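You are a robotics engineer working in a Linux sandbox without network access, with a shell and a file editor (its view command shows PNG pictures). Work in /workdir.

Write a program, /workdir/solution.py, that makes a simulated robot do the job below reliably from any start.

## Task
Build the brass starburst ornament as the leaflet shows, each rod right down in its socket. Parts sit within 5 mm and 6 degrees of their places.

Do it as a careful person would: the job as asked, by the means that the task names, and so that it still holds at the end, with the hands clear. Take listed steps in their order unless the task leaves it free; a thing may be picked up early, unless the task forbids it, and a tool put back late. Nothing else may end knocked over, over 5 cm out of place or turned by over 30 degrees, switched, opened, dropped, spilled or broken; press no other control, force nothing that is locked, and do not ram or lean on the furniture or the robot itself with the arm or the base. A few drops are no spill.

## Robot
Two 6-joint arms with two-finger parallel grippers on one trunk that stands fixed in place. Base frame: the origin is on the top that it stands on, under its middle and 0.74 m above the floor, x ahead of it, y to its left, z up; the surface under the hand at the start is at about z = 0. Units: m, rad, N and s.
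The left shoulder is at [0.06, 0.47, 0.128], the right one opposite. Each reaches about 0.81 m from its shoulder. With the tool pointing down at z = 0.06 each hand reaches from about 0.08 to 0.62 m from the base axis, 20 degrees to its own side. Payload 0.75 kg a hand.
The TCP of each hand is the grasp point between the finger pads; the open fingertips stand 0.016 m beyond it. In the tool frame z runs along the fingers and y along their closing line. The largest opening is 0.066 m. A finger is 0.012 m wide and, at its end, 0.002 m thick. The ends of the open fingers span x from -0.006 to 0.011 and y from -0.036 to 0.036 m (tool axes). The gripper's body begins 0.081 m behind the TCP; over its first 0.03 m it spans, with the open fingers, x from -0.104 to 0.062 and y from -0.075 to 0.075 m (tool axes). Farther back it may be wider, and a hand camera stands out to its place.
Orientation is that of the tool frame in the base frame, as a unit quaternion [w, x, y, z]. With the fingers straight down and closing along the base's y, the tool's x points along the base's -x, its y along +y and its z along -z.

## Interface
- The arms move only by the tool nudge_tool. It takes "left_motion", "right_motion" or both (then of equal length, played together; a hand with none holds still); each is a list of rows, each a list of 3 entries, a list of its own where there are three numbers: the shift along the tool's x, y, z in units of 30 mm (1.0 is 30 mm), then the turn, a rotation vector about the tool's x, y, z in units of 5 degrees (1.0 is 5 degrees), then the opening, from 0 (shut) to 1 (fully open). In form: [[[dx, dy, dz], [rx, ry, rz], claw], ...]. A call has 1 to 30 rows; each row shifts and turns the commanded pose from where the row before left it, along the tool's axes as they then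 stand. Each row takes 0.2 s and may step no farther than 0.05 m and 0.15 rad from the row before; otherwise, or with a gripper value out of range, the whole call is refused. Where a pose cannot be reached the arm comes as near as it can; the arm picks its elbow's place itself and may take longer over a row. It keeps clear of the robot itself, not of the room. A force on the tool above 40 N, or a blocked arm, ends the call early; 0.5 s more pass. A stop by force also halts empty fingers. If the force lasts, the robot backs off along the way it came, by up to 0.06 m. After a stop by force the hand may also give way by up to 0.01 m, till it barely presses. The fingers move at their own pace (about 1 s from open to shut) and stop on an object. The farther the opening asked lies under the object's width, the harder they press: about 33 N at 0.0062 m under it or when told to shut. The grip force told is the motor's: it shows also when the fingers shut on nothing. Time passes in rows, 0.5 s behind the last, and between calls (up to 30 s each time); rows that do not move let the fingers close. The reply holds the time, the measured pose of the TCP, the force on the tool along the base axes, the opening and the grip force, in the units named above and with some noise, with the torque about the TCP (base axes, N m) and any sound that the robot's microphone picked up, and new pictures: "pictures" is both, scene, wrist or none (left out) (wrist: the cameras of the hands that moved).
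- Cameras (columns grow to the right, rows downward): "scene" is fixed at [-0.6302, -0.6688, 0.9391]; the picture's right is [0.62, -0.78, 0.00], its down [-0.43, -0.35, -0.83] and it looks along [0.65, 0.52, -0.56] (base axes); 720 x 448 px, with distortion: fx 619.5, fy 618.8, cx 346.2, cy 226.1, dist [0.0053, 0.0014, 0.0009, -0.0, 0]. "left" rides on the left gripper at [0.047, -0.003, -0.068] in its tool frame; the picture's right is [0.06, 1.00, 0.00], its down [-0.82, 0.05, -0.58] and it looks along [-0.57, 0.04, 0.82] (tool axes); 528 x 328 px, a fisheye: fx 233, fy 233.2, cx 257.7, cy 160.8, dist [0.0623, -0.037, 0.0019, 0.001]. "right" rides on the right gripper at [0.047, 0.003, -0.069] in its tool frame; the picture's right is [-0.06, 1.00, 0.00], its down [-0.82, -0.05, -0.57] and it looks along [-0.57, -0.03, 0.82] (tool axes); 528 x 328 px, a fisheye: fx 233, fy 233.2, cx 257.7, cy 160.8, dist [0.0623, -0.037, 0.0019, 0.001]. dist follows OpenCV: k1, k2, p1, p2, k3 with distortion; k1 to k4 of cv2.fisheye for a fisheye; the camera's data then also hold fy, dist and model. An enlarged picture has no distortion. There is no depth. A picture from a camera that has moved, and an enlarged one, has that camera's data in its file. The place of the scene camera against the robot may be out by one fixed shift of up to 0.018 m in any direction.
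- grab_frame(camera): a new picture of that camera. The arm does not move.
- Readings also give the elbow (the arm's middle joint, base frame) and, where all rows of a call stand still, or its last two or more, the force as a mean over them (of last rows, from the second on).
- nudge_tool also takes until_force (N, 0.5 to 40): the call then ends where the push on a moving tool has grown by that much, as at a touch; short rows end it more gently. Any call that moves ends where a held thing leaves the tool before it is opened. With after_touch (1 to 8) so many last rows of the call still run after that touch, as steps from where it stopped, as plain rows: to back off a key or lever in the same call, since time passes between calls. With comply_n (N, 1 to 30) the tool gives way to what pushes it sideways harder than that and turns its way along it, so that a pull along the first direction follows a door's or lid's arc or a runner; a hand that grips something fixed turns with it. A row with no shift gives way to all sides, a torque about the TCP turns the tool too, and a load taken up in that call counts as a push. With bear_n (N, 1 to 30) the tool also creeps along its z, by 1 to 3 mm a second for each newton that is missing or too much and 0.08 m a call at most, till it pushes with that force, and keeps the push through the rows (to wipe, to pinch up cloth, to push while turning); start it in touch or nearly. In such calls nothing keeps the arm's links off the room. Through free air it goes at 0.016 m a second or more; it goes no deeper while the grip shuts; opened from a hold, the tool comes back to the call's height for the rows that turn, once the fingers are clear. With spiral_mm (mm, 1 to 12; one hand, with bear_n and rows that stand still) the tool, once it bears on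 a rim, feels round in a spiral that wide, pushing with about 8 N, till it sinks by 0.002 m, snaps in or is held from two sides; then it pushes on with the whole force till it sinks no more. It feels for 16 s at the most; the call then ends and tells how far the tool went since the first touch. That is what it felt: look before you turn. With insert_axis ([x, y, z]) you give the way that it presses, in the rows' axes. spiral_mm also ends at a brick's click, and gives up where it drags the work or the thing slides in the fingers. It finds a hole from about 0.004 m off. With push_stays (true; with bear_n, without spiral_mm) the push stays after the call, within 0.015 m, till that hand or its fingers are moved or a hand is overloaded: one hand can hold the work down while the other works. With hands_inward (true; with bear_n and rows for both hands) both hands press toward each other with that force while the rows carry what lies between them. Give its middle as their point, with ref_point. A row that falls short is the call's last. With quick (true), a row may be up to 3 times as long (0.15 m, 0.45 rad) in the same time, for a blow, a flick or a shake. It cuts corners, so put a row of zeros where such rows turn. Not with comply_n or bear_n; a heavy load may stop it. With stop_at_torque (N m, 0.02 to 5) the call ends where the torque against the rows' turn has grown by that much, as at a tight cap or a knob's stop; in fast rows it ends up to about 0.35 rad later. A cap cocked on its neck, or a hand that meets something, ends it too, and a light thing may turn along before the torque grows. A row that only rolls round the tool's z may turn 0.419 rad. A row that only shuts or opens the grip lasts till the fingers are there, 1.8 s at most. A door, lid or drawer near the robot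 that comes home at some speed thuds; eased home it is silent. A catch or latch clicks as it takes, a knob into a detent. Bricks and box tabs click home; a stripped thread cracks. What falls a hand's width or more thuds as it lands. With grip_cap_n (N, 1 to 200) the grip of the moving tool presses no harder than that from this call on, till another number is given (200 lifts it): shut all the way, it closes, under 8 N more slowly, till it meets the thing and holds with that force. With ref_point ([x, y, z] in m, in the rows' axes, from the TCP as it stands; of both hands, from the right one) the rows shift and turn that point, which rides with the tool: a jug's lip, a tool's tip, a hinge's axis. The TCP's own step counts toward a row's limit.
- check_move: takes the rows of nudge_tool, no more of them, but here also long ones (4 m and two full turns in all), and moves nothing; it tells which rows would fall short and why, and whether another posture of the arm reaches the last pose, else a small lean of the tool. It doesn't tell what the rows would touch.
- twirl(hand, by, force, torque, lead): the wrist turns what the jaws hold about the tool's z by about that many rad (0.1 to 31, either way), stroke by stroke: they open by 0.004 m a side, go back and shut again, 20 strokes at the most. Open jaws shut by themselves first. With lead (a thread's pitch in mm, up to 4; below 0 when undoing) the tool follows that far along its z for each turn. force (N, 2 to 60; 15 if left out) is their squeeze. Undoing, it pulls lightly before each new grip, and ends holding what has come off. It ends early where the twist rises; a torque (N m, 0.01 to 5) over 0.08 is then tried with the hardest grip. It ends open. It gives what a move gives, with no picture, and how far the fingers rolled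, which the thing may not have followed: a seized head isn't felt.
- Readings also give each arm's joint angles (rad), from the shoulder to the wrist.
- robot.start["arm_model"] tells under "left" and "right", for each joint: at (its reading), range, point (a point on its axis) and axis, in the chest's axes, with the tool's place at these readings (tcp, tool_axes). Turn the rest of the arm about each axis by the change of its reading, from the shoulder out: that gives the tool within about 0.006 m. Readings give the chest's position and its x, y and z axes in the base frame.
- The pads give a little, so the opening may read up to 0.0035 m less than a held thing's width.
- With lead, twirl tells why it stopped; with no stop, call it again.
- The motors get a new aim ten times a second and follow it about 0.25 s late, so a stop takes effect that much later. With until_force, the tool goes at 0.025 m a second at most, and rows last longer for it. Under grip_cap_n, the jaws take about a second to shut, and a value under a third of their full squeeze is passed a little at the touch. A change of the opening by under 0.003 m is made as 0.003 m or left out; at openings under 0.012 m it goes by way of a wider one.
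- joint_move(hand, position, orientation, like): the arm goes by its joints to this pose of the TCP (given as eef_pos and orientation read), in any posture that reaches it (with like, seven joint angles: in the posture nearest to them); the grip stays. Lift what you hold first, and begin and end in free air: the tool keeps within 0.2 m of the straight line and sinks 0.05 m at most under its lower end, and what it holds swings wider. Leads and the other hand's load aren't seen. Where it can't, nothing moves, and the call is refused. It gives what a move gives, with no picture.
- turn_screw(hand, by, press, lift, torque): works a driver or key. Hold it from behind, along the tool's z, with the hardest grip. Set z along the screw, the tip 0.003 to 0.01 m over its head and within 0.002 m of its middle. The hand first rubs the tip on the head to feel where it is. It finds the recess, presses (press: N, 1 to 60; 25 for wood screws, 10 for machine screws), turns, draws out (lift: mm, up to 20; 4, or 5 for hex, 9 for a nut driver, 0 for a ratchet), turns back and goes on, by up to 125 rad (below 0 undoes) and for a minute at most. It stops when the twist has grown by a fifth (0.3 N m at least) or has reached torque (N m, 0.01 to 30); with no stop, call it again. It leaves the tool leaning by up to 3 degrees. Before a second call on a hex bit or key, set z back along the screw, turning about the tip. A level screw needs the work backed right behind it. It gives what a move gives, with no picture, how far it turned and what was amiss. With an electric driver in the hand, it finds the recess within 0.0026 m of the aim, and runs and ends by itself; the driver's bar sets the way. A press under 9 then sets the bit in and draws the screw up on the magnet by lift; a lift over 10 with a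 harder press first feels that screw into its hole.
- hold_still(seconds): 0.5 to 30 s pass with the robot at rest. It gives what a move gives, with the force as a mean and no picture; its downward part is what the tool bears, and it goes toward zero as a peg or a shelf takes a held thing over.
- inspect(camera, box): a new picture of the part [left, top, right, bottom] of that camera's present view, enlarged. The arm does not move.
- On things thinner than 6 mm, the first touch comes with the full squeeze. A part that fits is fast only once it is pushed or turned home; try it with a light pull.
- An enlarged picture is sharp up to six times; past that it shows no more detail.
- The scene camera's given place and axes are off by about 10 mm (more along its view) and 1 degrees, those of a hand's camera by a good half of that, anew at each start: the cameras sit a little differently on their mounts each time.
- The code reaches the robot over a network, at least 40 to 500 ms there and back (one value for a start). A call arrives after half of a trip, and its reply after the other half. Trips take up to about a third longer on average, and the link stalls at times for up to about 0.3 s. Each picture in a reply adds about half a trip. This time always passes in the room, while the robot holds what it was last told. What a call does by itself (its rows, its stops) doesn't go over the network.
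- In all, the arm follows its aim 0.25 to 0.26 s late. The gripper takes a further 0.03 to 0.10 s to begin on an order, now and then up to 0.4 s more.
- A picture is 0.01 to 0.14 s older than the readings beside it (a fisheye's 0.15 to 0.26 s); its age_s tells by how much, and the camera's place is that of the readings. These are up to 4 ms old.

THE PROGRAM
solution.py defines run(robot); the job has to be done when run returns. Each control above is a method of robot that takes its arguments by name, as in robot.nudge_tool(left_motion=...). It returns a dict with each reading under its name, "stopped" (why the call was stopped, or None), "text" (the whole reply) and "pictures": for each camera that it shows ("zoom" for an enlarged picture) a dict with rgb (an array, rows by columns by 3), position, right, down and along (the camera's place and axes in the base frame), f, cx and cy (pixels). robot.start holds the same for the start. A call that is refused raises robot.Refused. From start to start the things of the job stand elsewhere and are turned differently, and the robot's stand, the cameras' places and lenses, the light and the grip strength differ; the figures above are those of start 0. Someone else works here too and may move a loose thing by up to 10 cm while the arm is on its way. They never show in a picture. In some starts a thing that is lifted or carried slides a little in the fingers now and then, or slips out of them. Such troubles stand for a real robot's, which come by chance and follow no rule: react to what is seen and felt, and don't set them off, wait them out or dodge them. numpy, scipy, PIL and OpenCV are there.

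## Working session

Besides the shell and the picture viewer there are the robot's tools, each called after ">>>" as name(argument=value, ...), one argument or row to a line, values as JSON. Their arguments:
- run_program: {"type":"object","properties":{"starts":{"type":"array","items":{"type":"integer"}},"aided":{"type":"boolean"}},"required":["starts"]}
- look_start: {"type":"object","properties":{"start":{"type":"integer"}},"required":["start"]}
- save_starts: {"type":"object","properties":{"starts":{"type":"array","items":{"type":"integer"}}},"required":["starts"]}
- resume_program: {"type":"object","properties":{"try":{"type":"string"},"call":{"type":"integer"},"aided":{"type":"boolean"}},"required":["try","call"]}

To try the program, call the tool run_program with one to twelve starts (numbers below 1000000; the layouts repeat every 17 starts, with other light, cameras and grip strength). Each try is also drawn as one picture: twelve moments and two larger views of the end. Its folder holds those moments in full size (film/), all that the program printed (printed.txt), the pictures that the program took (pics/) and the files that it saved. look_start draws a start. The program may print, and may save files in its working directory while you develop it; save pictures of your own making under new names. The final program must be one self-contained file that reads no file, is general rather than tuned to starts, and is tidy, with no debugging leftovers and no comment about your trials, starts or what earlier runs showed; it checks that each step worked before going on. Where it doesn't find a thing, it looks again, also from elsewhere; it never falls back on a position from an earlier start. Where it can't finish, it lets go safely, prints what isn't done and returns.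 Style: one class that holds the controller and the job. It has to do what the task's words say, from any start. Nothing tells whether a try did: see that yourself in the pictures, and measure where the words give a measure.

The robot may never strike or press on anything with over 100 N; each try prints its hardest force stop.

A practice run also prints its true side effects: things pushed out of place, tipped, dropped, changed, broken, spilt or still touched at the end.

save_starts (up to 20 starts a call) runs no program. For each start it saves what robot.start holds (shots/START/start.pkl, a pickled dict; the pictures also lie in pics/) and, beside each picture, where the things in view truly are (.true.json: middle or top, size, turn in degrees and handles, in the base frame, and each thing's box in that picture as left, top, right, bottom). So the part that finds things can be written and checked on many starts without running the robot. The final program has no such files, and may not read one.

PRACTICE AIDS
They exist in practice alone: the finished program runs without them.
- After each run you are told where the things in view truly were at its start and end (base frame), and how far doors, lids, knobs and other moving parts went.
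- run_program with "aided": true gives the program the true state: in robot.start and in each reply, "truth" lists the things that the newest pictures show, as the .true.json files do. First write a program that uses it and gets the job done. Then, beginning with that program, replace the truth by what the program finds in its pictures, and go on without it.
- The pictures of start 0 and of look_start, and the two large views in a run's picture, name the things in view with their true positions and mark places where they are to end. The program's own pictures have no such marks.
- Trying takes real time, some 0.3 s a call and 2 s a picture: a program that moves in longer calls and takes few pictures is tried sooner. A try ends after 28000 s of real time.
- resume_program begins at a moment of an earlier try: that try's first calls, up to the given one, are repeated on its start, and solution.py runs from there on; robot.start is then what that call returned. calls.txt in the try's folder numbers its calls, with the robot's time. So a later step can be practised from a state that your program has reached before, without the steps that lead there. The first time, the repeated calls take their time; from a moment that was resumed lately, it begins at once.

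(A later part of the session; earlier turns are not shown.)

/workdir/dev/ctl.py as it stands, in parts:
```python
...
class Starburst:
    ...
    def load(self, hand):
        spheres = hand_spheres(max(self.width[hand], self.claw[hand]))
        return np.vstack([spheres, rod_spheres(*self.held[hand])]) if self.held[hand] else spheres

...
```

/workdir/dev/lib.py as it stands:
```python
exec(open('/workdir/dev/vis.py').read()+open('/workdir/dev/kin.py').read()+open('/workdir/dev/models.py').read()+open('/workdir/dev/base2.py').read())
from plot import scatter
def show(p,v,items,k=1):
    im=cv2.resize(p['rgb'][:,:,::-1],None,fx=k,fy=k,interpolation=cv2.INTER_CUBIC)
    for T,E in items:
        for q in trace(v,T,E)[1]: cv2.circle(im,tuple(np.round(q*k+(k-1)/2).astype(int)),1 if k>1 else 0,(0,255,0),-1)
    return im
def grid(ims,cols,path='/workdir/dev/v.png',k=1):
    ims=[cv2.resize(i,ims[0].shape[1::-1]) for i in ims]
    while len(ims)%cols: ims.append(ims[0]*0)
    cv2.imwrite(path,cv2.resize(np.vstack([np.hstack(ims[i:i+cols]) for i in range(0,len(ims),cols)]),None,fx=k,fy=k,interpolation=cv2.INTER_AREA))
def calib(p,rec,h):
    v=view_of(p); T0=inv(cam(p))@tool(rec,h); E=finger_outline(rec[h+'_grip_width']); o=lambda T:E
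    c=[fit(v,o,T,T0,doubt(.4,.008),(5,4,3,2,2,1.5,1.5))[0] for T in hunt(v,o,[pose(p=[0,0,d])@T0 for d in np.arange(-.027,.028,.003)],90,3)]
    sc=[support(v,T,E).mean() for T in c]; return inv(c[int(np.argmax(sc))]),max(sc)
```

```bash
cd /workdir/dev; cat job.py hooks.py exp2.py build.sh ld.py sm.py sheet.py
```

```text
    def find_leaflet(self, hand):
        """Looks for the leaflet ahead of this hand, so that the arms can keep clear of it."""
        self.travel(hand, pose(frame([0.3, 0, -0.95], [-1, 0, 0]), [0.29, 0.3 * SIDE[hand], 0.34]))
        view, camera = self.glance(hand, 2.0)
        xs, ys = np.arange(0.25, 0.65, 0.005), SIDE[hand] * np.arange(0.1, 0.6, 0.005)
        best = 0, None
        for yaw in np.radians(np.arange(-126, -53, 2)):
            T = pose(spin(2, yaw) @ spin(0, LEAFLET_LEAN))
            score = sweep(view, camera, moved_edges(T, leaflet_outline()), xs, ys)
            i, j = np.unravel_index(score.argmax(), score.shape)
            best = max(best, (score[i, j], shifted(T, [xs[i], ys[j], 0])), key=lambda b: b[0])
        self.note("leaflet", hand, best[0], apply(best[1], [0, LEAFLET_SIZE[1] / 2, 0]), np.degrees(np.arctan2(best[1][1, 0], best[1][0, 0])), view=view, items=[(inv(camera) @ best[1], leaflet_outline())])
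        if best[0] > 0.2:
            self.leaflet = best[1]

    def rod_edges(self, hand, kind, shown, others=()):
        """A rod's outline for a pose in this hand's camera, less what the fingers and other solids hide."""
        def outline(T):
            solids = [moved_solids(inv(self.camera(hand) @ T), solid) for solid in others]
            return self.unhidden(hand, T, rod_outline(inv(T)[:3, 3], kind, shown, solids))
        return outline

    def fit_rod(self, view, outline, guess, information, reach=0):
        """Fits a rod near a guess (pose in the camera): the fit's support and the pose."""
        starts = [guess]
        if reach:
            leans = np.radians([-2.8, -1.4, 0, 1.4, 2.8])
            starts += hunt(view, outline, [shifted(guess, k * guess[:3, 3]) @ pose(turn([a, b, 0]))
                                           for k in (-0.05, 0, 0.05) for a in leans for b in leans], reach, 6)
        fits = [fit(view, outline, T, T, information, (4, 3, 2.5, 2, 1.5, 1.5))[0] for T in starts]
        return max(((support(view, T, outline(T), 40), T) for T in fits), key=lambda f: f[0])

    @staticmethod
    def standing(kind, x, y):
        return pose(frame(-UP), [x, y, ROD_FOOT + LENGTH[kind]])

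    def head_kind(self, view, T):
        """Tells a rod's kind from its head's colours against what lies round it (T: its pose in the camera)."""
        centre = apply(T, UP * 0.005)
        disc = np.vstack([ring(centre, 24) * r for r in np.linspace(0.3, 1, 5) * 0.0058])
        head = sample(view["log"], project(view, centre + disc)[None])[0]
        around = np.median(sample(view["log"], project(view, centre + ring(centre, 48) * 0.016)[None])[0], 0)
        yellow = np.median(head[:, 1] - head[:, 2]) - (around[1] - around[2])
        dark = np.percentile(head[:, 1], 15) - around[1]
        self.last_colour = np.array([yellow, dark])
        return "gold" if yellow > 0.12 else "black" if dark < -0.2 else "white"

    def spot_rods(self, hand, middle):
        """The upright rods that the hand's camera sees round a place: support, kind and pose of each."""
        view = self.zoom(hand, middle + np.array([[x, y, z] for x in (-0.08, 0.08) for y in (-0.13, 0.13) for z in (-0.04, 0.04)]), 8)
        camera, offsets, fits, shows = self.camera(hand), np.arange(-0.17, 0.17, 0.0015), [], []
        for kind, length in LENGTH.items():
            T, shown = self.standing(kind, *middle[:2]), length + ROD_FOOT - BLOCK_TOP
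            outline = self.rod_edges(hand, kind, shown)
            score = sweep(view, camera, moved_edges(T, rod_outline(apply(inv(T), camera[:3, 3]), kind, shown)[::4]), offsets, offsets)
            for i, j in peaks(score - 0.1, 15, 14):
                share, seen = self.fit_rod(view, outline, inv(camera) @ shifted(T, [offsets[i], offsets[j], 0]), doubt(0.8, 0.002))
                if share > 0.6 and self.head_kind(view, seen) == kind:
                    fits.append((share, kind, self.standing(kind, *apply(camera @ seen, UP * 0.01)[:2])))
                    shows.append((seen, outline(seen)))
        self.note("spot", hand, " ".join(f"{k[0]}{s:.2f}@{T[0, 3]:.3f},{T[1, 3]:.3f},{T[2, 3]:.3f}" for s, k, T in fits), view=view, items=shows)
        return fits

    def survey(self, hand, looks):
        """Lists the rods that stand on this hand's side, from one steep look and some slanting ones."""
        self.claw[hand] = FULL_OPENING
        self.travel(hand, self.home(hand))
        middle, fits, visited = np.array([0.29, 0.33 * SIDE[hand], 0.085]), [], []
        for look in range(looks):
            if look:
                poses = self.lookouts(hand, middle, 0.22, (20, 35))
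                poses = poses[abs(poses[:, 1, 1]) > 0.6]
                if not len(poses):
                    break
                eyes = (poses @ self.mount[hand])[:, :3, 3]
                novelty = np.min([np.linalg.norm(eyes - eye, axis=1) for eye in visited], 0)
                self.travel(hand, poses[np.argmax(novelty > 0.8 * novelty.max())])
            visited.append(self.camera(hand)[:3, 3])
            fits += self.spot_rods(hand, middle)
            rods = []
            for _, kind, T in sorted(fits, key=lambda f: -f[0]):
                if all(np.linalg.norm(T[:2, 3] - other[:2, 3]) > 0.03 for _, other in rods):
                    rods.append((kind, T))
            self.stock[hand] = rods
            self.stale.discard(hand)
            if len(rods) > 2:
                middle[:2] = np.mean([T[:2, 3] for _, T in rods], 0)
        self.note("stock", hand, [k for k, _ in self.stock[hand]])

    def note(self, *words, view=None, items=()):
        pass

    # Taking a rod

    def pick(self, hand, kind, rod, grip, like):
        grasps = rod @ ROLLS @ inv(grip)
        q, spare = self.joints(hand, np.array([grasps, grasps @ pose(p=-0.045 * UP), shifted(grasps, 0.05 * UP)]))
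        gap = self.clearance(hand, q, hand_spheres(NEAR_OPENING), self.obstacles(hand, [rod])).min(0)
        cost = (np.linalg.norm((q[0] - like) * [0, 0, 0, 1, 1, 0.5], axis=1) + 200 * np.maximum(0.025 - gap, 0)
                + 1000 * np.maximum(0.008 - spare.min(0), 0))
        grasp = grasps[np.argmin(cost)]
        self.note("PICK", hand, kind, rod[:3, 3], np.degrees(np.arcsin(grip[0, 2])), gap[np.argmin(cost)], spare.min(0)[np.argmin(cost)])
        self.claw[hand] = NEAR_OPENING
        self.travel(hand, grasp @ pose(p=-0.045 * UP))
        shown = LENGTH[kind] + ROD_FOOT - BLOCK_TOP
        outline, seen = self.rod_edges(hand, kind, shown), rod
        for back, reach in ((0.012, 110), (0, 20)):
            view = self.zoom(hand, apply(seen, np.outer([0, shown], UP)), 28)
            score, T = self.fit_rod(view, outline, inv(self.camera(hand)) @ seen, doubt(1.2, 0.004), reach)
            self.note("pick", score, ((self.camera(hand) @ T)[:3, 3] - seen[:3, 3]) * 1000, np.degrees((self.camera(hand) @ T)[:2, 2]), self.head_kind(view, T), self.last_colour, view=view, items=[(T, outline(T))])
            seen = self.camera(hand) @ T
            if score < 0.5 or abs(seen[2, 3] - ROD_FOOT - LENGTH[kind]) > 0.012:
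                self.stale.add(hand)
                raise Trouble("the rod is not where it was")
            grasp = pose(frame(seen[:3, 2], (grasp @ grip)[:3, 0]), seen[:3, 3]) @ inv(grip)
            self.glide(hand, grasp @ pose(p=-back * UP))
        self.note("left", self.settle(hand, grasp, GRIP_POINT, 0.0007) * 1000)
        self.set_claw(hand, 0.0)
        if not 0.01 < self.width[hand] < 0.017:
            raise Trouble("the fingers missed the rod's head")
        self.held[hand] = inv(self.tool(hand)) @ seen, kind
        self.stock[hand] = [entry for entry in self.stock[hand] if entry[1] is not rod]
        self.glide(hand, shifted(self.tool(hand), -0.05 * seen[:3, 2]), 0.005)

    def see_held(self, hand, swing):
        """Measures how the rod lies in the fingers, allowing for a swing of so many degrees. Gives the fit's worth."""
        before, kind = self.held[hand]
        length, mount = LENGTH[kind], self.mount[hand]
        pivot = apply(before, UP * HEAD_LENGTH / 2)
        swung = [pose(p=pivot) @ pose(spin(1, a)) @ pose(p=-pivot) @ before for a in np.radians(np.arange(-swing, swing + 1, 2))]
        view = self.zoom(hand, apply(self.tool(hand), [apply(T, UP * s) for T in swung for s in (0, length)]), 22)
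        outline = self.rod_edges(hand, kind, length)

        def worth(T):
            E = outline(T)
            beyond = side_outline(inv(T)[:3, 3], np.zeros(3), UP, SHAFT_R, length + np.linspace(0.001, 0.008, 6))
            part = np.digitize(E[:, 2], [HEAD_LENGTH + 0.0005, length - 0.02, length - 0.001])
            shares = [support(view, T, E[part == k], 4) for k in range(4)] + [support(view, T, beyond, 4)]
            return np.dot(shares, [0.3, 0.3, 0.2, 0.2, -0.2]), T, np.array(shares)

        guesses = [inv(mount) @ T for T in swung]
        guesses += hunt(view, outline, guesses, 40, 3)
        score, T, shares = max((worth(fit(view, outline, T, T, doubt(2, 0.0015), (4, 3, 2, 1.5, 1.5))[0]) for T in guesses), key=lambda f: f[0])
        grip = mount @ T
        self.note("held", score, shares, apply(grip, UP * 0.01) * 1000, np.degrees(np.arcsin(grip[:2, 2])), "tipmove", (apply(grip, UP * length) - apply(before, UP * length)) * 1000, self.width[hand], view=view, items=[(T, outline(T))])
        return score, grip

    def confirm_held(self, hand):
        """Checks that the rod has not slid since it was measured, and takes in its sideways lean."""
        (grip, kind), mount = self.held[hand], self.mount[hand]
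        view = self.zoom(hand, apply(self.tool(hand) @ grip, np.outer([0, LENGTH[kind]], UP)), 22)
        whole = self.rod_edges(hand, kind, LENGTH[kind])

        def outline(T):
            E = whole(T)
            return E[E[:, 2] < LENGTH[kind] - 0.004]

        T = inv(mount) @ grip
        lean = np.r_[T[:3, :3] @ frame(UP, grip[0, :3])[:, 0], 0, 0, 0]
        information = np.linalg.inv(np.linalg.inv(doubt(0.03, 0.0001)) + np.outer(lean, lean) * 0.02 ** 2)
        T, _ = fit(view, outline, T, T, information, (4, 3, 2, 1.5, 1.5))
        E = outline(T)
        score = support(view, T, E[E[:, 2] <= HEAD_LENGTH]), support(view, T, E[E[:, 2] > HEAD_LENGTH])
        self.note("confirm", np.array(score), (apply(mount @ T, UP * LENGTH[kind]) - apply(grip, UP * LENGTH[kind])) * 1000, view=view, items=[(T, E)])
        self.held[hand] = mount @ T, kind
        return min(score) > 0.35

    # Setting a rod

    def approach(self, hand, socket, grips, filled):
        """The best way to bring a rod to a socket with one of these grips: its cost, the grip and the tool's hover pose."""
        S = self.stand()
        obstacles = np.vstack([self.obstacles(hand, arms=False)]
                              + [rod_capsules(S @ seated(i), KINDS[i]) for i in filled - self.filled])
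        solids = np.vstack([STAND_SOLID[-1:]] + [rod_solid(seated(i), KINDS[i], 0.002) for i in filled])
        mouth = np.outer(MOUTH + np.linspace(-0.005, 0.015, 5), AXES[socket])
        options = []
        for grip in grips:
            down = S @ seated(socket) @ ROLLS @ inv(grip)
            hover = shifted(down, S[:3, :3] @ AXES[socket] * (MOUTH + HOVER - SEAT))
            q, spare = self.joints(hand, np.array([down, hover]))
            gap = self.clearance(hand, q, hand_spheres(NEAR_OPENING), obstacles).min(0)
            eyes = apply(inv(S), (hover @ self.mount[hand])[:, :3, 3])
            hidden = np.array([ray_hits(mouth, eye, solids).any(1).mean() for eye in eyes])
            cost = ((grip[0, 2] / 0.3) ** 2 + np.exp(np.minimum((0.012 - spare.min(0)) / 0.005, 20))
                    + np.exp(np.minimum((0.016 - gap) / 0.005, 20)) + 2 * hidden + 0.05 * (q[1][:, [3, 5]] ** 2).sum(1))
            best = np.argmin(cost)
            options.append((cost[best], grip, hover[best], spare[:, best].min(), gap[best], hidden[best]))
        return min(options, key=lambda option: option[0])

    def choose(self, kind):
        """Shares the ring's empty sockets out between the arms; gives the next hand, socket and approach."""
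        ring_and_before = {i for i in range(len(KINDS)) if LENGTH[KINDS[i]] >= LENGTH[kind]}
        empty = sorted(ring_and_before - self.filled)
        hands = [hand for hand in SIDE for other, _ in self.stock[hand] if other == kind]
        if not hands:
            raise Trouble(f"no {kind} rod is in sight")
        ways = {(hand, i): self.approach(hand, i, [grip_of(a) for a in SLANTS], ring_and_before - {i}) for hand in set(hands) for i in empty}
        costs = np.array([[ways[hand, i][0] for i in empty] for hand in hands])
        pairs = [(hands[row], empty[column]) for row, column in zip(*linear_sum_assignment(costs))]
        hand, socket = max(pairs, key=lambda pair: (pair[0] == self.working, ways[pair][0]))
        return hand, socket, self.approach(hand, socket, [grip_of(a) for a in SLANTS], self.filled)

    def gate(self, hand, hover, axis):
        """A roomy pose near the hover pose that shows the whole hub, and the rod's tip clear of it."""
        S, (grip, kind), n = self.stand(), self.held[hand], 1500
        poses = np.tile(hover, (n, 1, 1))
        poses[:, :3, :3] = turn(self.random.normal(size=(n, 3)) * self.random.uniform(0, 0.4, (n, 1))) @ hover[:3, :3]
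        poses[:, :3, 3] += 0.02 * (axis + UP) + 0.04 * self.random.normal(size=(n, 3))
        q, spare = self.joints(hand, poses)
        gap = self.clearance(hand, q, self.load(hand), self.obstacles(hand))
        cameras = poses @ self.mount[hand]
        hub = np.einsum("nij,ni->nj", cameras[:, :3, :3], S[:3, 3] - cameras[:, :3, 3])
        px = project(self.lens[hand], hub)
        sight = unit(apply(inv(self.mount[hand]) @ grip, UP * LENGTH[kind]))
        cost = (np.linalg.norm((q - self.joints(hand, hover)[0]) * [2, 2, 2, 1, 1, 0.5], axis=1)
                + 1000 * np.maximum(0.004 - spare, 0) + 150 * np.maximum(0.03 - gap, 0)
                + 0.05 * np.maximum(abs(px - [self.lens[hand]["cx"], 75]) - [130, 35], 0).sum(1)
                + 50 * np.maximum(0.05 - np.linalg.norm(np.cross(hub, sight), axis=1), 0))
        best = np.argmin(cost)
        self.note("gate", cost[best], spare[best], gap[best], px[best], np.linalg.norm(np.cross(hub[best], sight)))
        return poses[best]

    def feed(self, hand, hole, depth):
        """Brings the held rod's tip into a hole (origin in its mouth, z outward) and down to its floor."""
        grip, kind = self.held[hand]
        axis, tip = hole[:3, 2], apply(grip, UP * LENGTH[kind])
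        flush = pose(frame(-axis, (self.tool(hand) @ grip)[:3, 0]), hole[:3, 3] + axis * LENGTH[kind]) @ inv(grip)

        def where():
            x, y, z = apply(inv(hole) @ self.tool(hand), tip)
            self.trace.append(np.round(np.array([x, y, z]) * 1000, 1).tolist())
            return np.hypot(x, y), z

        self.trace = []
        self.settle(hand, shifted(flush, axis * 0.006), tip, 0.0015, grip[:3, 2])
        where()
        self.settle(hand, shifted(flush, axis * 0.003), tip, 0.0006, grip[:3, 2], 14)
        where()
        for goal in (-0.004, -0.006):
            self.glide(hand, shifted(flush, axis * goal), 0.002)
            aside, height = where()
            if height < -0.003 or aside > 0.0025:
                break
        if height < -0.003 and aside < 0.0025:
            for goal in (-depth / 2, 0.004 - depth, -0.002 - depth, -0.0035 - depth, -0.005 - depth):
                self.glide(hand, shifted(flush, axis * goal), 0.003)
                aside, height = where()
                if goal < -depth and height < 0.0012 - depth or aside > 0.004:
                    break
        self.note("feed", *self.trace, self.force[hand] @ axis)
        if height < 0.003 - depth:
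            return True
        self.glide(hand, shifted(self.tool(hand), axis * (HOVER - height)), 0.004)
        return False

    def insert(self, hand, socket):
        kind = KINDS[socket]
        for attempt in range(5):
            cost, _, hover, spare, gap, _ = self.approach(hand, socket, [self.held[hand][0]], self.filled)
            self.note("INSERT", hand, socket, cost, spare, gap)
            axis = self.stand()[:3, :3] @ AXES[socket]
            self.travel(hand, self.gate(hand, hover, axis))
            if self.see_stand(hand) is None:
                self.stand_known = False
                raise Trouble("the stand is not where it was")
            score, grip = self.see_held(hand, 8)
            if score < 0.6:
                score, grip = max((score, grip), self.see_held(hand, 30), key=lambda f: f[0])
            self.held[hand] = grip, kind
            self.travel(hand, self.approach(hand, socket, [grip], self.filled)[2])
            S = self.see_stand(hand)
            S = self.stand() if S is None else S
            if not self.confirm_held(hand):
                continue
            hole = S @ pose(frame(AXES[socket]), AXES[socket] * MOUTH)
            if self.feed(hand, hole, MOUTH - SEAT):
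                break
        else:
            raise Trouble("the rod would not go in")
        self.set_claw(hand, NEAR_OPENING)
        self.held[hand] = None
        self.filled.add(socket)
        self.glide(hand, shifted(self.tool(hand), hole[:3, 2] * 0.032))
        rod = S @ seated(socket)
        shown = LENGTH[kind] + SEAT - MOUTH
        view = self.zoom(hand, apply(rod, np.outer([0, shown], UP)), 28)
        outline = self.rod_edges(hand, kind, shown)
        score, T = self.fit_rod(view, outline, inv(self.camera(hand)) @ rod, doubt(1.5, 0.003), 40)
        self.note("seated", score, (inv(rod) @ self.camera(hand) @ T)[:3, 3] * 1000, view=view, items=[(T, outline(T))])

    # The job

    def prepare(self):
        for hand in SIDE:
            T = self.home(hand)
            x, y, z, w = Rotation.from_matrix(T[:3, :3]).as_quat()
            self.read(self.robot.joint_move(hand=hand, position=T[:3, 3].tolist(), orientation=[w, x, y, z],
                                            like=np.insert(backward(hand, T)[0], 2, 0).tolist()))
            self.command[hand] = T
        for hand in SIDE:
            self.calibrate_camera(hand)
        self.find_stand("left")
        for hand in SIDE:
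            self.calibrate_arm(hand)
            if hand == "left":
                self.find_leaflet(hand)
            self.survey(hand, 2)
            self.travel(hand, self.home(hand))
        self.note("state", self.state * 1000)

    def step(self, kind):
        hand = self.working
        if self.held[hand] and self.width[hand] < 0.004:
            self.held[hand] = None
            self.note("LOST")
            raise SystemError("lost rod")
        if not self.stand_known:
            self.travel(hand, self.home(hand))
            idle = "left" if hand == "right" else "right"
            self.find_stand(idle)
            self.travel(idle, self.home(idle))
        elif hand in self.stale:
            self.survey(hand, 2)
        elif self.held[hand]:
            empty = [i for i in range(len(KINDS)) if KINDS[i] == kind and i not in self.filled]
            self.insert(hand, self.target if self.target in empty else empty[0])
        else:
            hand, self.target, (_, grip, hover, *_) = self.choose(kind)
            if hand != self.working:
                self.travel(self.working, self.home(self.working))
                self.working = hand
            rod = next(T for other, T in self.stock[hand] if other == kind)
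            self.pick(hand, kind, rod, grip, self.joints(hand, hover)[0])
            self.held[hand] = self.see_held(hand, 6)[1], kind

    def build(self):
        self.working, self.stale, troubles = "left", set(), 0
        self.prepare()
        for kind in LENGTH:
            while any(KINDS[i] == kind for i in set(range(len(KINDS))) - self.filled):
                try:
                    self.step(kind)
                except Trouble as trouble:
                    self.note("TROUBLE", trouble)
                    troubles += 1
                    if troubles > 4:
                        raise
        self.travel(self.working, self.home(self.working))

import sys, pickle, time, traceback
np.set_printoptions(precision=2, suppress=True, linewidth=220)
_view_of = view_of
def view_of(picture, *a):
    v = _view_of(picture, *a); v['pic'] = picture; return v

class Dev(Starburst):
    def __init__(self, robot):
        self.log = []; self.moves = []; self.n = 0; self.file = open('notes.txt', 'w'); self.t0 = time.time()
        super().__init__(robot)
    def read(self, reply):
        self.now = reply.get('time_s'); self.truth = reply.get('truth')
        if 'sound' in reply.get('text', '') or 'hear' in reply.get('text', ''): self.note('SOUND', [l for l in reply['text'].split('\n') if 'sound' in l or 'hear' in l])
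        if reply.get('stopped'): self.note('STOPPED', reply['stopped'])
        return super().read(reply)
    def note(self, *words, view=None, items=()):
        tag = ''
        if view is not None:
            self.n += 1; tag = f'#{self.n}'
            im = np.ascontiguousarray(view['pic']['rgb'][:, :, ::-1]).copy()
            for T, E in items:
                if len(E):
                    for q in trace(view, T, E)[1]: cv2.circle(im, tuple(int(c) for c in np.round(np.clip(q, -9, 999))), 0, (0, 255, 0), -1)
            cv2.putText(im, f'{tag} {words[0]}', (4, 16), 0, .55, (0, 0, 255), 1, 16)
            cv2.imwrite(f'o{self.n:03d}.jpg', im, [1, 93])
            self.log.append(dict(n=self.n, words=words, pic={k: (v if k != 'rgb' else cv2.imencode('.png', v)[1]) for k, v in view['pic'].items()}, items=[T for T, E in items], **self.snapshot()))
        print(f'{self.now:.0f}', tag, *[round(float(w), 4 if abs(w) < .1 else 2) if isinstance(w, (float, np.floating)) else w for w in words], file=self.file, flush=True)
    def play(self, hand, poses, **o):
        q0 = self.q[hand].copy(); r = super().play(hand, poses, **o)
        self.moves.append((self.now, hand, q0, backward(hand, np.array(poses))[0], self.q[hand].copy(), self.force[hand], self.trim[hand].copy(), bool(self.held[hand]), sys._getframe(2).f_code.co_name)); return r
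    def snapshot(self):
        return pickle.loads(pickle.dumps({k: v for k, v in self.__dict__.items() if k in ('q', 'width', 'force', 'command', 'trim', 'claw', 'mount', 'state', 'covariance', 'stand_known', 'leaflet', 'stock', 'held', 'filled', 'loose')}))
    def save(self):
        pickle.dump(self.log, open('log.pkl', 'wb')); pickle.dump(self.moves, open('moves.pkl', 'wb')); print('real', round(time.time() - self.t0), 'cpu', round(time.process_time()))

def run(robot):
    job = Dev(robot)
    try: experiment(job)
    except Exception: print(traceback.format_exc(),file=job.file,flush=True); print(traceback.format_exc()[-100:])
    job.save()
def experiment(s): s.build()
cd /workdir/dev; cat vis.py kin.py models.py plan.py ctl.py job.py hooks.py $1 > ../solution.py; python3 -m py_compile ../solution.py
import pickle,json,glob,itertools,time,sys
exec(''.join(open('/workdir/dev/'+f).read() for f in('vis.py','kin.py','models.py','plan.py','ctl.py','job.py')))
np.set_printoptions(precision=2,suppress=True,linewidth=220)
class R_: pass
def load(run):
    d=glob.glob('/workdir/runs/'+run+'*')[0]; L=pickle.load(open(d+'/log.pkl','rb')); n=int(d.split('start')[1])%17
    r=R_(); r.start=pickle.load(open(f'/workdir/shots/{n}/start.pkl','rb')); s=Starburst(r)
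    return s,{e['n']:e for e in L}
def restore(s,e):
    s.__dict__.update(pickle.loads(pickle.dumps({k:v for k,v in e.items() if k not in('n','words','pic','items')})))
    p=dict(e['pic']); p['rgb']=cv2.imdecode(p['rgb'],1); v=view_of(p); v['pic']=p; return v
def show(v,items,k=1):
    im=cv2.resize(v['pic']['rgb'][:,:,::-1],None,fx=k,fy=k,interpolation=cv2.INTER_CUBIC)
    for T,E in items:
        for q in trace(v,T,E)[1]: cv2.circle(im,tuple(np.round(q*k+(k-1)/2).astype(int)),1 if k>1 else 0,(0,255,0),-1)
    return im
def grid(ims,cols,path='/workdir/dev/v.png',k=1):
    ims=[cv2.resize(i,ims[0].shape[1::-1]) for i in ims]
    while len(ims)%cols: ims.append(ims[0]*0)
    cv2.imwrite(path,cv2.resize(np.vstack([np.hstack(ims[i:i+cols]) for i in range(0,len(ims),cols)]),None,fx=k,fy=k,interpolation=cv2.INTER_AREA))
import sys,glob,re,numpy as np
np.set_printoptions(precision=2,suppress=True,linewidth=220)
for d in sorted(sum([glob.glob('/workdir/runs/'+a+'*') for a in sys.argv[1:]],[])):
    L=open(d+'/notes.txt').read().split('\n'); print('==',d.split('/')[-1])
    def col(key,k=0): return [float(re.findall(r'-?\d+\.?\d*',l.split(key)[1])[k]) for l in L if re.match(r'\d+ (#\d+)?'+key,l)]
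    o=''
    for key,ks in((' pick',[0]),(' held',[0]),(' confirm',[0,1]),(' seated',[0]),(' stand',[0])):
        for k in ks:
            c=col(key,k)
            if c: o+=f'{key} n{len(c)} min{min(c):.2f} med{np.median(c):.2f};'
    print(o)
    F=[eval('['+l.split('feed')[1].rsplit(']',1)[0].replace('] [','],[')+']]') for l in L if ' feed ' in l]
    print(' feed end',[f[-1][2] for f in F],'force',[round(float(l.split()[-1])) for l in L if ' feed ' in l])
    print(' seated z',col(' seated',3))
    for l in L:
        if re.search('TROUBLE|STOPPED|SOUND|LOST|Error|leaflet|stock',l): print(' ',l[:170])
import sys,cv2,numpy as np,glob
d=glob.glob('/workdir/runs/'+sys.argv[1]+'*')[0]
ns=[]
for a in sys.argv[2].split(','):
    if '-' in a: x,y=map(int,a.split('-')); ns+=list(range(x,y+1))
    else: ns.append(int(a))
cols=int(sys.argv[3]) if len(sys.argv)>3 else 3
k=float(sys.argv[4]) if len(sys.argv)>4 else 1
ims=[cv2.imread(f'{d}/o{n:03d}.jpg') for n in ns]; ims=[i for i in ims if i is not None]
ims=[cv2.copyMakeBorder(cv2.resize(i,(528,int(i.shape[0]*528/i.shape[1]))),0,528-int(i.shape[0]*528/i.shape[1]),0,0,0) for i in ims]
while len(ims)%cols: ims.append(ims[0]*0)
cv2.imwrite('/workdir/dev/v.png',cv2.resize(np.vstack([np.hstack(ims[i:i+cols]) for i in range(0,len(ims),cols)]),None,fx=k,fy=k,interpolation=cv2.INTER_AREA))
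```

View /workdir/start0/pics/000_scene.png

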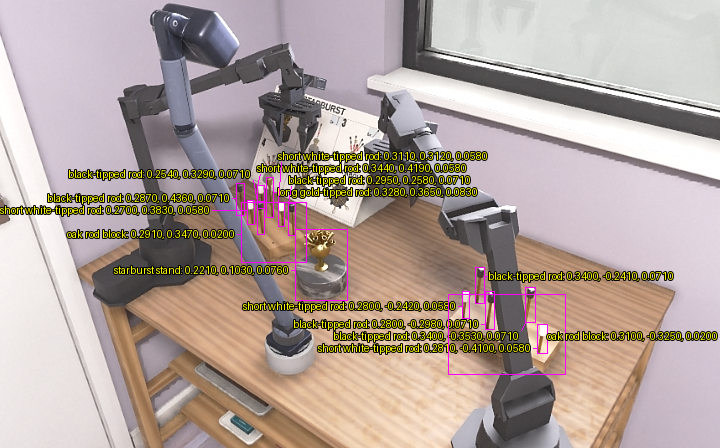

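```bash
cd /workdir; ls runs; cat dev/rodgeo.py; sed -n 1,200p runs/011_start4/notes.txt | tail -60 | cut -c1-230; python3 dev/sheet.py 011_start4 83-90 4 0.9
```

```text
002_start1
003_start4
004_start4
005_start0
005_start13
005_start2
005_start8
006_start3
006_start9
007_start9
008_start9
009_start9
010_start4
010_start9
011_start11
011_start4
011_start6
011_start9
from lib import *
import lib
ims=[];sets=[]
import json
for s in(0,2,8,13):
    L=pickle.load(open(f'../runs/005_start{s}/log.pkl','rb'))
    for h in SIDE:
        Z=[l for l in L if l[0]=='zoom' and l[1]==h]; M,sc=calib(Z[0][3],Z[0][4],h); l=Z[-1]; v=view_of(l[3]); kind='gold' if h=='left' else 'black'
        T0=inv(M)@pose(p=[0,0,.04]); o=lambda T:rod_outline(inv(T)[:3,3],kind,LENGTH[kind]-.032)
        g=[pose(T0[:3,:3]@turn([a,b,0]),T0[:3,3]*k) for k in(.85,.92,1,1.08,1.16) for a in(-.05,0,.05) for b in(-.05,0,.05)]
        T=hunt(v,o,g,150,1)[0]; T,H=fit(v,o,T,T,doubt(3,.02),(6,5,4,3,3,2,2,1.5,1.5)); print(s,h,round(sc,2),(M@T)[:3,3]*1000,np.degrees((M@T)[:2,2]),support(v,T,o(T)).mean())
        ims.append(show(l[3],v,[(T,o(T))])[100:480,140:420]); sets.append((v,T,kind))
grid(ims,4,k=1.2)
582  TROUBLE a pose is out of reach
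582  INSERT right 12 139.6 -0.0126 0.0243
582  gate 1.04 0.0055 0.0749 [293.18  49.08] 0.0519
587 #89 stand right 0.72 [-0.58  0.5   0.79] [ 0.15  0.35 -0.06]
587 #90 held 0.73 [0.77 0.55 1.   1.   0.33] [3.55 0.09 4.07] [36.16 -0.02] tipmove [12.58  0.1  -7.67] 0.0134
590 #91 stand right 0.41 [12.92 -4.91 15.39] [-0.72  0.26  2.67]
590 #92 confirm [0.74 0.31] [0.03 0.26 0.02]
590  INSERT right 12 4.42 0.0218 0.0213
590  gate 0.32 0.029 0.0578 [300.19  60.17] 0.0671
594 #93 stand right 0.73 [0.92 1.34 0.04] [ 0.25 -0.   -0.04]
594 #94 held 0.71 [0.83 0.43 0.83 1.   0.17] [ 3.59 -0.01  4.07] [36.05  0.07] tipmove [-0.13 -0.23  0.08] 0.0134
597 #95 stand right 0.35 [12.54 -2.58 15.96] [0.09 0.41 3.08]
597 #96 confirm [0.81 0.31] [0.01 0.27 0.01]
597  INSERT right 12 4.42 0.0212 0.0212
597  gate 0.35 0.0191 0.0301 [263.97  58.49] 0.0507
601 #97 stand right 0.71 [ 0.38 -0.55 -0.33] [-0.04  0.01 -0.14]
601 #98 held 0.66 [0.76 0.47 0.61 1.   0.17] [3.65 0.06 4.  ] [36.08  0.06] tipmove [ 0.08 -0.21 -0.1 ] 0.0134
605 #99 stand right 0.36 [3.01 6.29 5.67] [1.19 0.32 2.62]
605 #100 confirm [0.81 0.27] [-0.02  0.07 -0.  ]
605  INSERT right 12 4.42 0.0214 0.0213
605  gate 0.36 0.0315 0.0426 [291.61  53.4 ] 0.0556
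608 #101 stand right 0.75 [-0.44  0.1  -0.3 ] [-0.06  0.07  0.04]
608 #102 held 0.68 [0.82 0.8  0.83 0.21 0.08] [3.75 0.02 3.98] [28.81  0.12] tipmove [-9.51 -0.03  6.1 ] 0.0134
608  TROUBLE a pose is out of reach
608  INSERT right 12 29.59 -0.0044 0.0234
608  gate 0.91 0.0055 0.064 [142.65  78.21] 0.16
613 #103 stand right 0.7 [-0.04 -0.6   0.37] [-0.04  0.26 -0.12]
613 #104 held 0.69 [0.83 0.36 1.   1.   0.33] [ 3.53 -0.01  4.09] [36.05  0.02] tipmove [ 9.38 -0.18 -5.98] 0.0134
617 #105 stand right 0.56 [-1.62  1.8  -1.03] [ 0.05  0.04 -0.29]
617 #106 confirm [0.85 0.22] [-0.01  0.21 -0.  ]
617  INSERT right 12 4.41 0.0213 0.0213
617  gate 0.42 0.0322 0.0326 [266.71  78.93] 0.0652
622 #107 stand right 0.71 [-0.81 -0.28  0.42] [-0.32 -0.01 -0.11]
622 #108 held 0.58 [0.77 0.48 0.28 0.84 0.08] [3.46 0.   4.18] [36.1   0.14] tipmove [-0.   -0.02  0.05] 0.0134
622 #109 held 0.56 [0.81 0.48 0.39 0.89 0.42] [3.47 0.01 4.16] [36.07  0.14] tipmove [-0.03 -0.01  0.05] 0.0134
628 #110 stand right 0.32 [11.19 -2.03 13.43] [-1.06 -1.08  3.6 ]
628 #111 confirm [0.74 0.28] [-0.    0.18 -0.  ]
628  INSERT right 12 4.42 0.0216 0.0212
628  gate 0.54 0.0123 0.0543 [263.21  56.9 ] 0.0593
632 #112 stand right 0.73 [-0.21 -0.18  0.29] [-0.1   0.08 -0.08]
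632 #113 held 0.61 [0.86 0.4  0.44 0.9  0.17] [3.42 0.02 4.27] [36.19  0.18] tipmove [ 0.07 -0.1   0.01] 0.0134
635 #114 stand right 0.36 [13.12 -5.71 15.19] [-0.79  0.32  3.14]
635 #115 confirm [0.82 0.28] [ 0.   -0.11 -0.  ]
635  INSERT right 12 4.42 0.0219 0.0213
635  gate 0.38 0.0209 0.0448 [224.98  42.94] 0.0571
639 #116 stand right 0.73 [-0.27  0.08 -0.04] [ 0.08  0.15 -0.18]
639 #117 held 0.65 [0.85 0.45 0.56 0.89 0.17] [ 3.59 -0.02  4.04] [36.09  0.1 ] tipmove [ 0.04 -0.05 -0.14] 0.0134
642 #118 stand right 0.36 [12.12 -1.23 15.46] [-0.04 -0.89  2.66]
642 #119 confirm [0.77 0.28] [0.   0.31 0.  ]
642  INSERT right 12 4.43 0.0215 0.0211
642  gate 0.29 0.0258 0.0337 [223.62  55.96] 0.0593
646 #120 stand right 0.72 [-0.32 -0.37  0.31] [ 0.06  0.16 -0.14]
646 #121 held 0.61 [0.82 0.41 0.5  0.95 0.25] [3.66 0.02 3.91] [36.    0.07] tipmove [-0.04 -0.32 -0.05] 0.0134
649 #122 stand right 0.4 [4.22 6.26 5.9 ] [ 1.   -0.79  3.42]
649 #123 confirm [0.78 0.32] [0.   0.22 0.01]
649  TROUBLE the rod would not go in
649  INSERT right 12 4.42 0.0211 0.0212
649  gate 0.5 0.0127 0.0317 [241.36  45.95] 0.048
652 #124 stand right 0.72 [ 0.12  0.12 -0.02] [ 0.17  0.11 -0.11]
652 #125 held 0.58 [0.84 0.45 0.39 0.84 0.25] [3.58 0.   4.05] [36.03  0.15] tipmove [-0.05 -0.11  0.1 ] 0.0134
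```

View /workdir/dev/v.png

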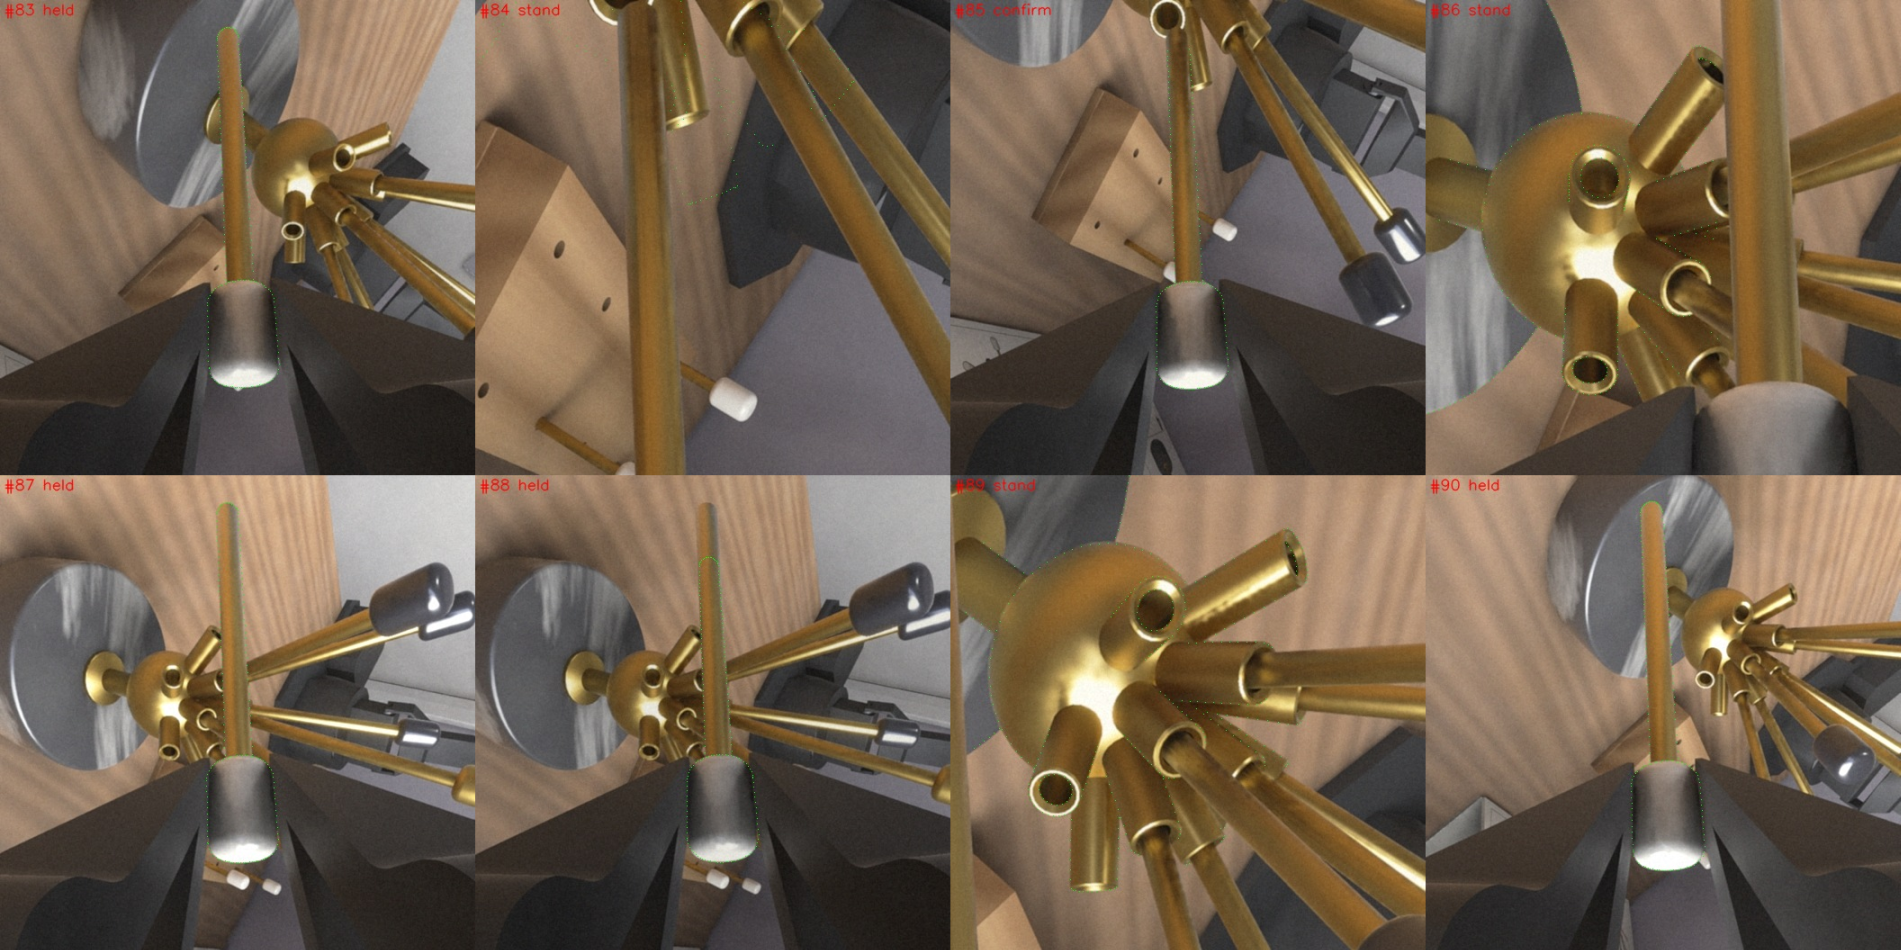

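```bash
cd /workdir; python3 -c "
import json
d=json.load(open('shots/4/pics/000_scene.true.json'))
for t in (d if isinstance(d,list) else d.get('things',d))[:6]: print(t)
"; grep -E " (held|feed|seated) " runs/011_start6/notes.txt | cut -c1-250 | head -30
```

```text
{'name': 'starburst stand', 'centre': [0.28, 0.086, 0.076], 'size': [0.12, 0.12, 0.151], 'yaw': 131.0, 'tilt': 0, 'foot_top_z': [0.0, 0.151], 'box': [313, 209, 379, 285]}
{'name': 'long gold-tipped rod', 'centre': [0.334, 0.368, 0.083], 'size': [0.014, 0.014, 0.15], 'yaw': -81.0, 'tilt': 0, 'foot_top_z': [0.008, 0.158], 'box': [189, 190, 200, 208]}
{'name': 'black-tipped rod', 'centre': [0.266, 0.414, 0.071], 'size': [0.014, 0.014, 0.125], 'yaw': -81.0, 'tilt': 0, 'foot_top_z': [0.008, 0.133], 'box': [148, 214, 168, 239]}
{'name': 'black-tipped rod', 'centre': [0.283, 0.303, 0.071], 'size': [0.014, 0.014, 0.125], 'yaw': -81.0, 'tilt': 0, 'foot_top_z': [0.008, 0.133], 'box': [214, 210, 230, 236]}
{'name': 'black-tipped rod', 'centre': [0.351, 0.257, 0.071], 'size': [0.014, 0.014, 0.125], 'yaw': -81.0, 'tilt': 0, 'foot_top_z': [0.008, 0.133], 'box': [247, 178, 260, 204]}
{'name': 'black-tipped rod', 'centre': [0.286, -0.304, 0.071], 'size': [0.014, 0.014, 0.125], 'yaw': -103.0, 'tilt': 0, 'foot_top_z': [0.008, 0.133], 'box': [560, 243, 583, 266]}
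175 #17 held 0.78 [0.89 0.89 1.   1.   0.75] [ 2.72 -0.15  4.17] [5.39 0.09] tipmove [-1.32  0.37 -0.04] 0.0136
183 #19 held 0.63 [0.78 0.81 1.   0.26 0.5 ] [ 3.58 -0.25  2.98] [-0.19  0.74] tipmove [-12.76   1.48  -0.58] 0.0136
210  feed [-0.6, 0.1, 6.2] [-0.4, 0.4, 3.7] [-0.3, -0.5, -5.0] [0.6, 0.3, -10.9] [0.1, -0.1, -14.4] [0.3, -0.2, -14.7] [-1.0, -2.7, -14.8] [-0.8, -1.1, -15.1] 9.89
213 #23 held 0.82 [0.82 0.96 1.   1.   0.58] [ 2.84 -0.23  3.66] [3.86 0.86] tipmove [9.14 0.41 0.4 ] 0.0136
228  feed [-0.8, 0.4, 6.6] [-0.0, -0.2, 3.1] [-0.1, -0.1, -4.3] [-0.2, -0.5, -11.3] [0.0, -0.2, -17.6] [-0.1, -0.3, -20.9] 2.26
231 #26 seated 0.59 [-0.38  1.94 -3.14]
250 #29 held 0.77 [0.73 0.84 1.   1.   0.5 ] [ 2.83 -0.16  6.06] [6.13 0.51] tipmove [-0.5  -0.36  0.66] 0.0133
260 #31 held 0.67 [0.46 0.79 1.   1.   0.5 ] [ 2.36 -0.24  7.41] [6.25 0.54] tipmove [-0.24 -0.02  1.33] 0.0133
264 #35 held 0.69 [0.59 0.66 1.   1.   0.42] [ 2.46 -0.19  8.24] [5.52 0.4 ] tipmove [-1.49  0.03  0.9 ] 0.0133
280  feed [0.7, -1.1, 4.3] [0.0, -0.3, 3.1] [1.3, -1.2, -1.5] [1.4, -1.2, -7.9] [1.2, -0.8, -12.2] [1.4, -0.5, -18.6] [1.6, -0.4, -21.5] 4.69
283 #38 seated 0.8 [ 3.19  0.51 -2.02]
319 #44 held 0.74 [0.65 1.   1.   0.9  0.67] [ 2.7  -0.15  3.72] [-0.57 -0.25] tipmove [-1.21 -0.17 -0.06] 0.0133
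323 #46 held 0.61 [0.76 0.51 0.5  0.9  0.25] [ 2.88 -0.13  3.36] [-0.71 -0.23] tipmove [-0.1   0.05 -0.37] 0.0133
340  feed [0.2, 0.2, 5.5] [-0.5, -0.0, 3.0] [0.2, 0.1, -3.2] [0.2, -0.0, -9.4] [-0.1, 0.3, -17.2] [-0.2, 0.0, -20.6] [-1.5, -1.5, -20.8] [-1.4, -1.5, -20.9] 8.16
343 #49 seated 0.78 [ 1.94 -7.3  -3.01]
360 #52 held 0.72 [0.54 0.85 1.   1.   0.5 ] [ 2.92 -0.09  4.57] [-0.33  0.01] tipmove [-0.27  0.42  0.03] 0.0136
362 #54 held 0.74 [0.66 0.97 1.   0.84 0.58] [ 3.32 -0.16  3.74] [-0.49  0.04] tipmove [ 0.07 -0.02 -0.84] 0.0136
375  feed [0.2, 0.5, 4.9] [0.0, 0.2, 2.2] [-0.4, 0.5, -2.5] [-0.2, 0.9, -5.4] [-0.6, 0.1, -8.8] [-0.3, -0.0, -15.9] [-0.4, 0.1, -21.0] 2.9
378 #57 seated 0.68 [ 3.37 -4.88 -1.54]
396 #60 held 0.73 [0.69 0.72 1.   0.85 0.33] [3.35 0.38 5.44] [26.47 -0.32] tipmove [ 4.97 -0.   -0.94] 0.0136
405 #62 held 0.52 [0.7  0.55 0.5  0.4  0.17] [3.93 0.39 4.64] [21.91 -0.96] tipmove [-7.76 -1.26  2.93] 0.0136
405 #63 held 0.54 [0.72 0.55 0.44 0.5  0.17] [3.93 0.35 4.63] [21.67 -0.97] tipmove [-8.21 -1.33  3.1 ] 0.0136
427  feed [-1.1, 0.1, 5.9] [0.3, -0.4, 3.2] [0.0, -0.5, -4.8] [-1.0, -2.6, -13.9] [-0.1, -2.9, -16.1] [2.5, -2.8, -16.4] [4.5, -2.9, -16.7] 10.02
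431 #67 held 0.74 [0.75 0.62 1.   1.   0.33] [3.74 0.36 4.59] [28.74  0.3 ] tipmove [12.6   1.64 -6.1 ] 0.0136
446  feed [-0.1, -1.1, 8.8] [-0.5, -0.1, 3.8] [0.1, 0.1, -5.5] [0.2, 0.5, -11.6] [0.4, 0.2, -18.3] [2.7, 0.6, -19.6] [2.2, 0.4, -19.5] [3.6, 0.8, -19.7] 5.2
449 #70 seated 0.46 [ 8.27 -3.4   0.27]
465 #73 held 0.77 [0.6  0.89 1.   1.   0.42] [3.78 0.3  3.2 ] [5.8  0.05] tipmove [-0.11 -0.55 -0.84] 0.0133
476 #75 held 0.74 [0.68 0.83 0.89 0.79 0.25] [4.03 0.33 2.7 ] [ 5.68 -0.04] tipmove [ 0.   -0.16 -0.48] 0.0133
491  feed [0.3, 1.2, 6.0] [0.0, 0.1, 4.3] [-0.6, 0.5, -4.1] [-0.3, 0.1, -9.2] [0.4, 0.0, -14.5] [1.4, 0.0, -20.2] [3.8, 1.5, -20.5] 7.04
494 #78 seated 0.85 [-7.49 -1.54 -4.31]
```

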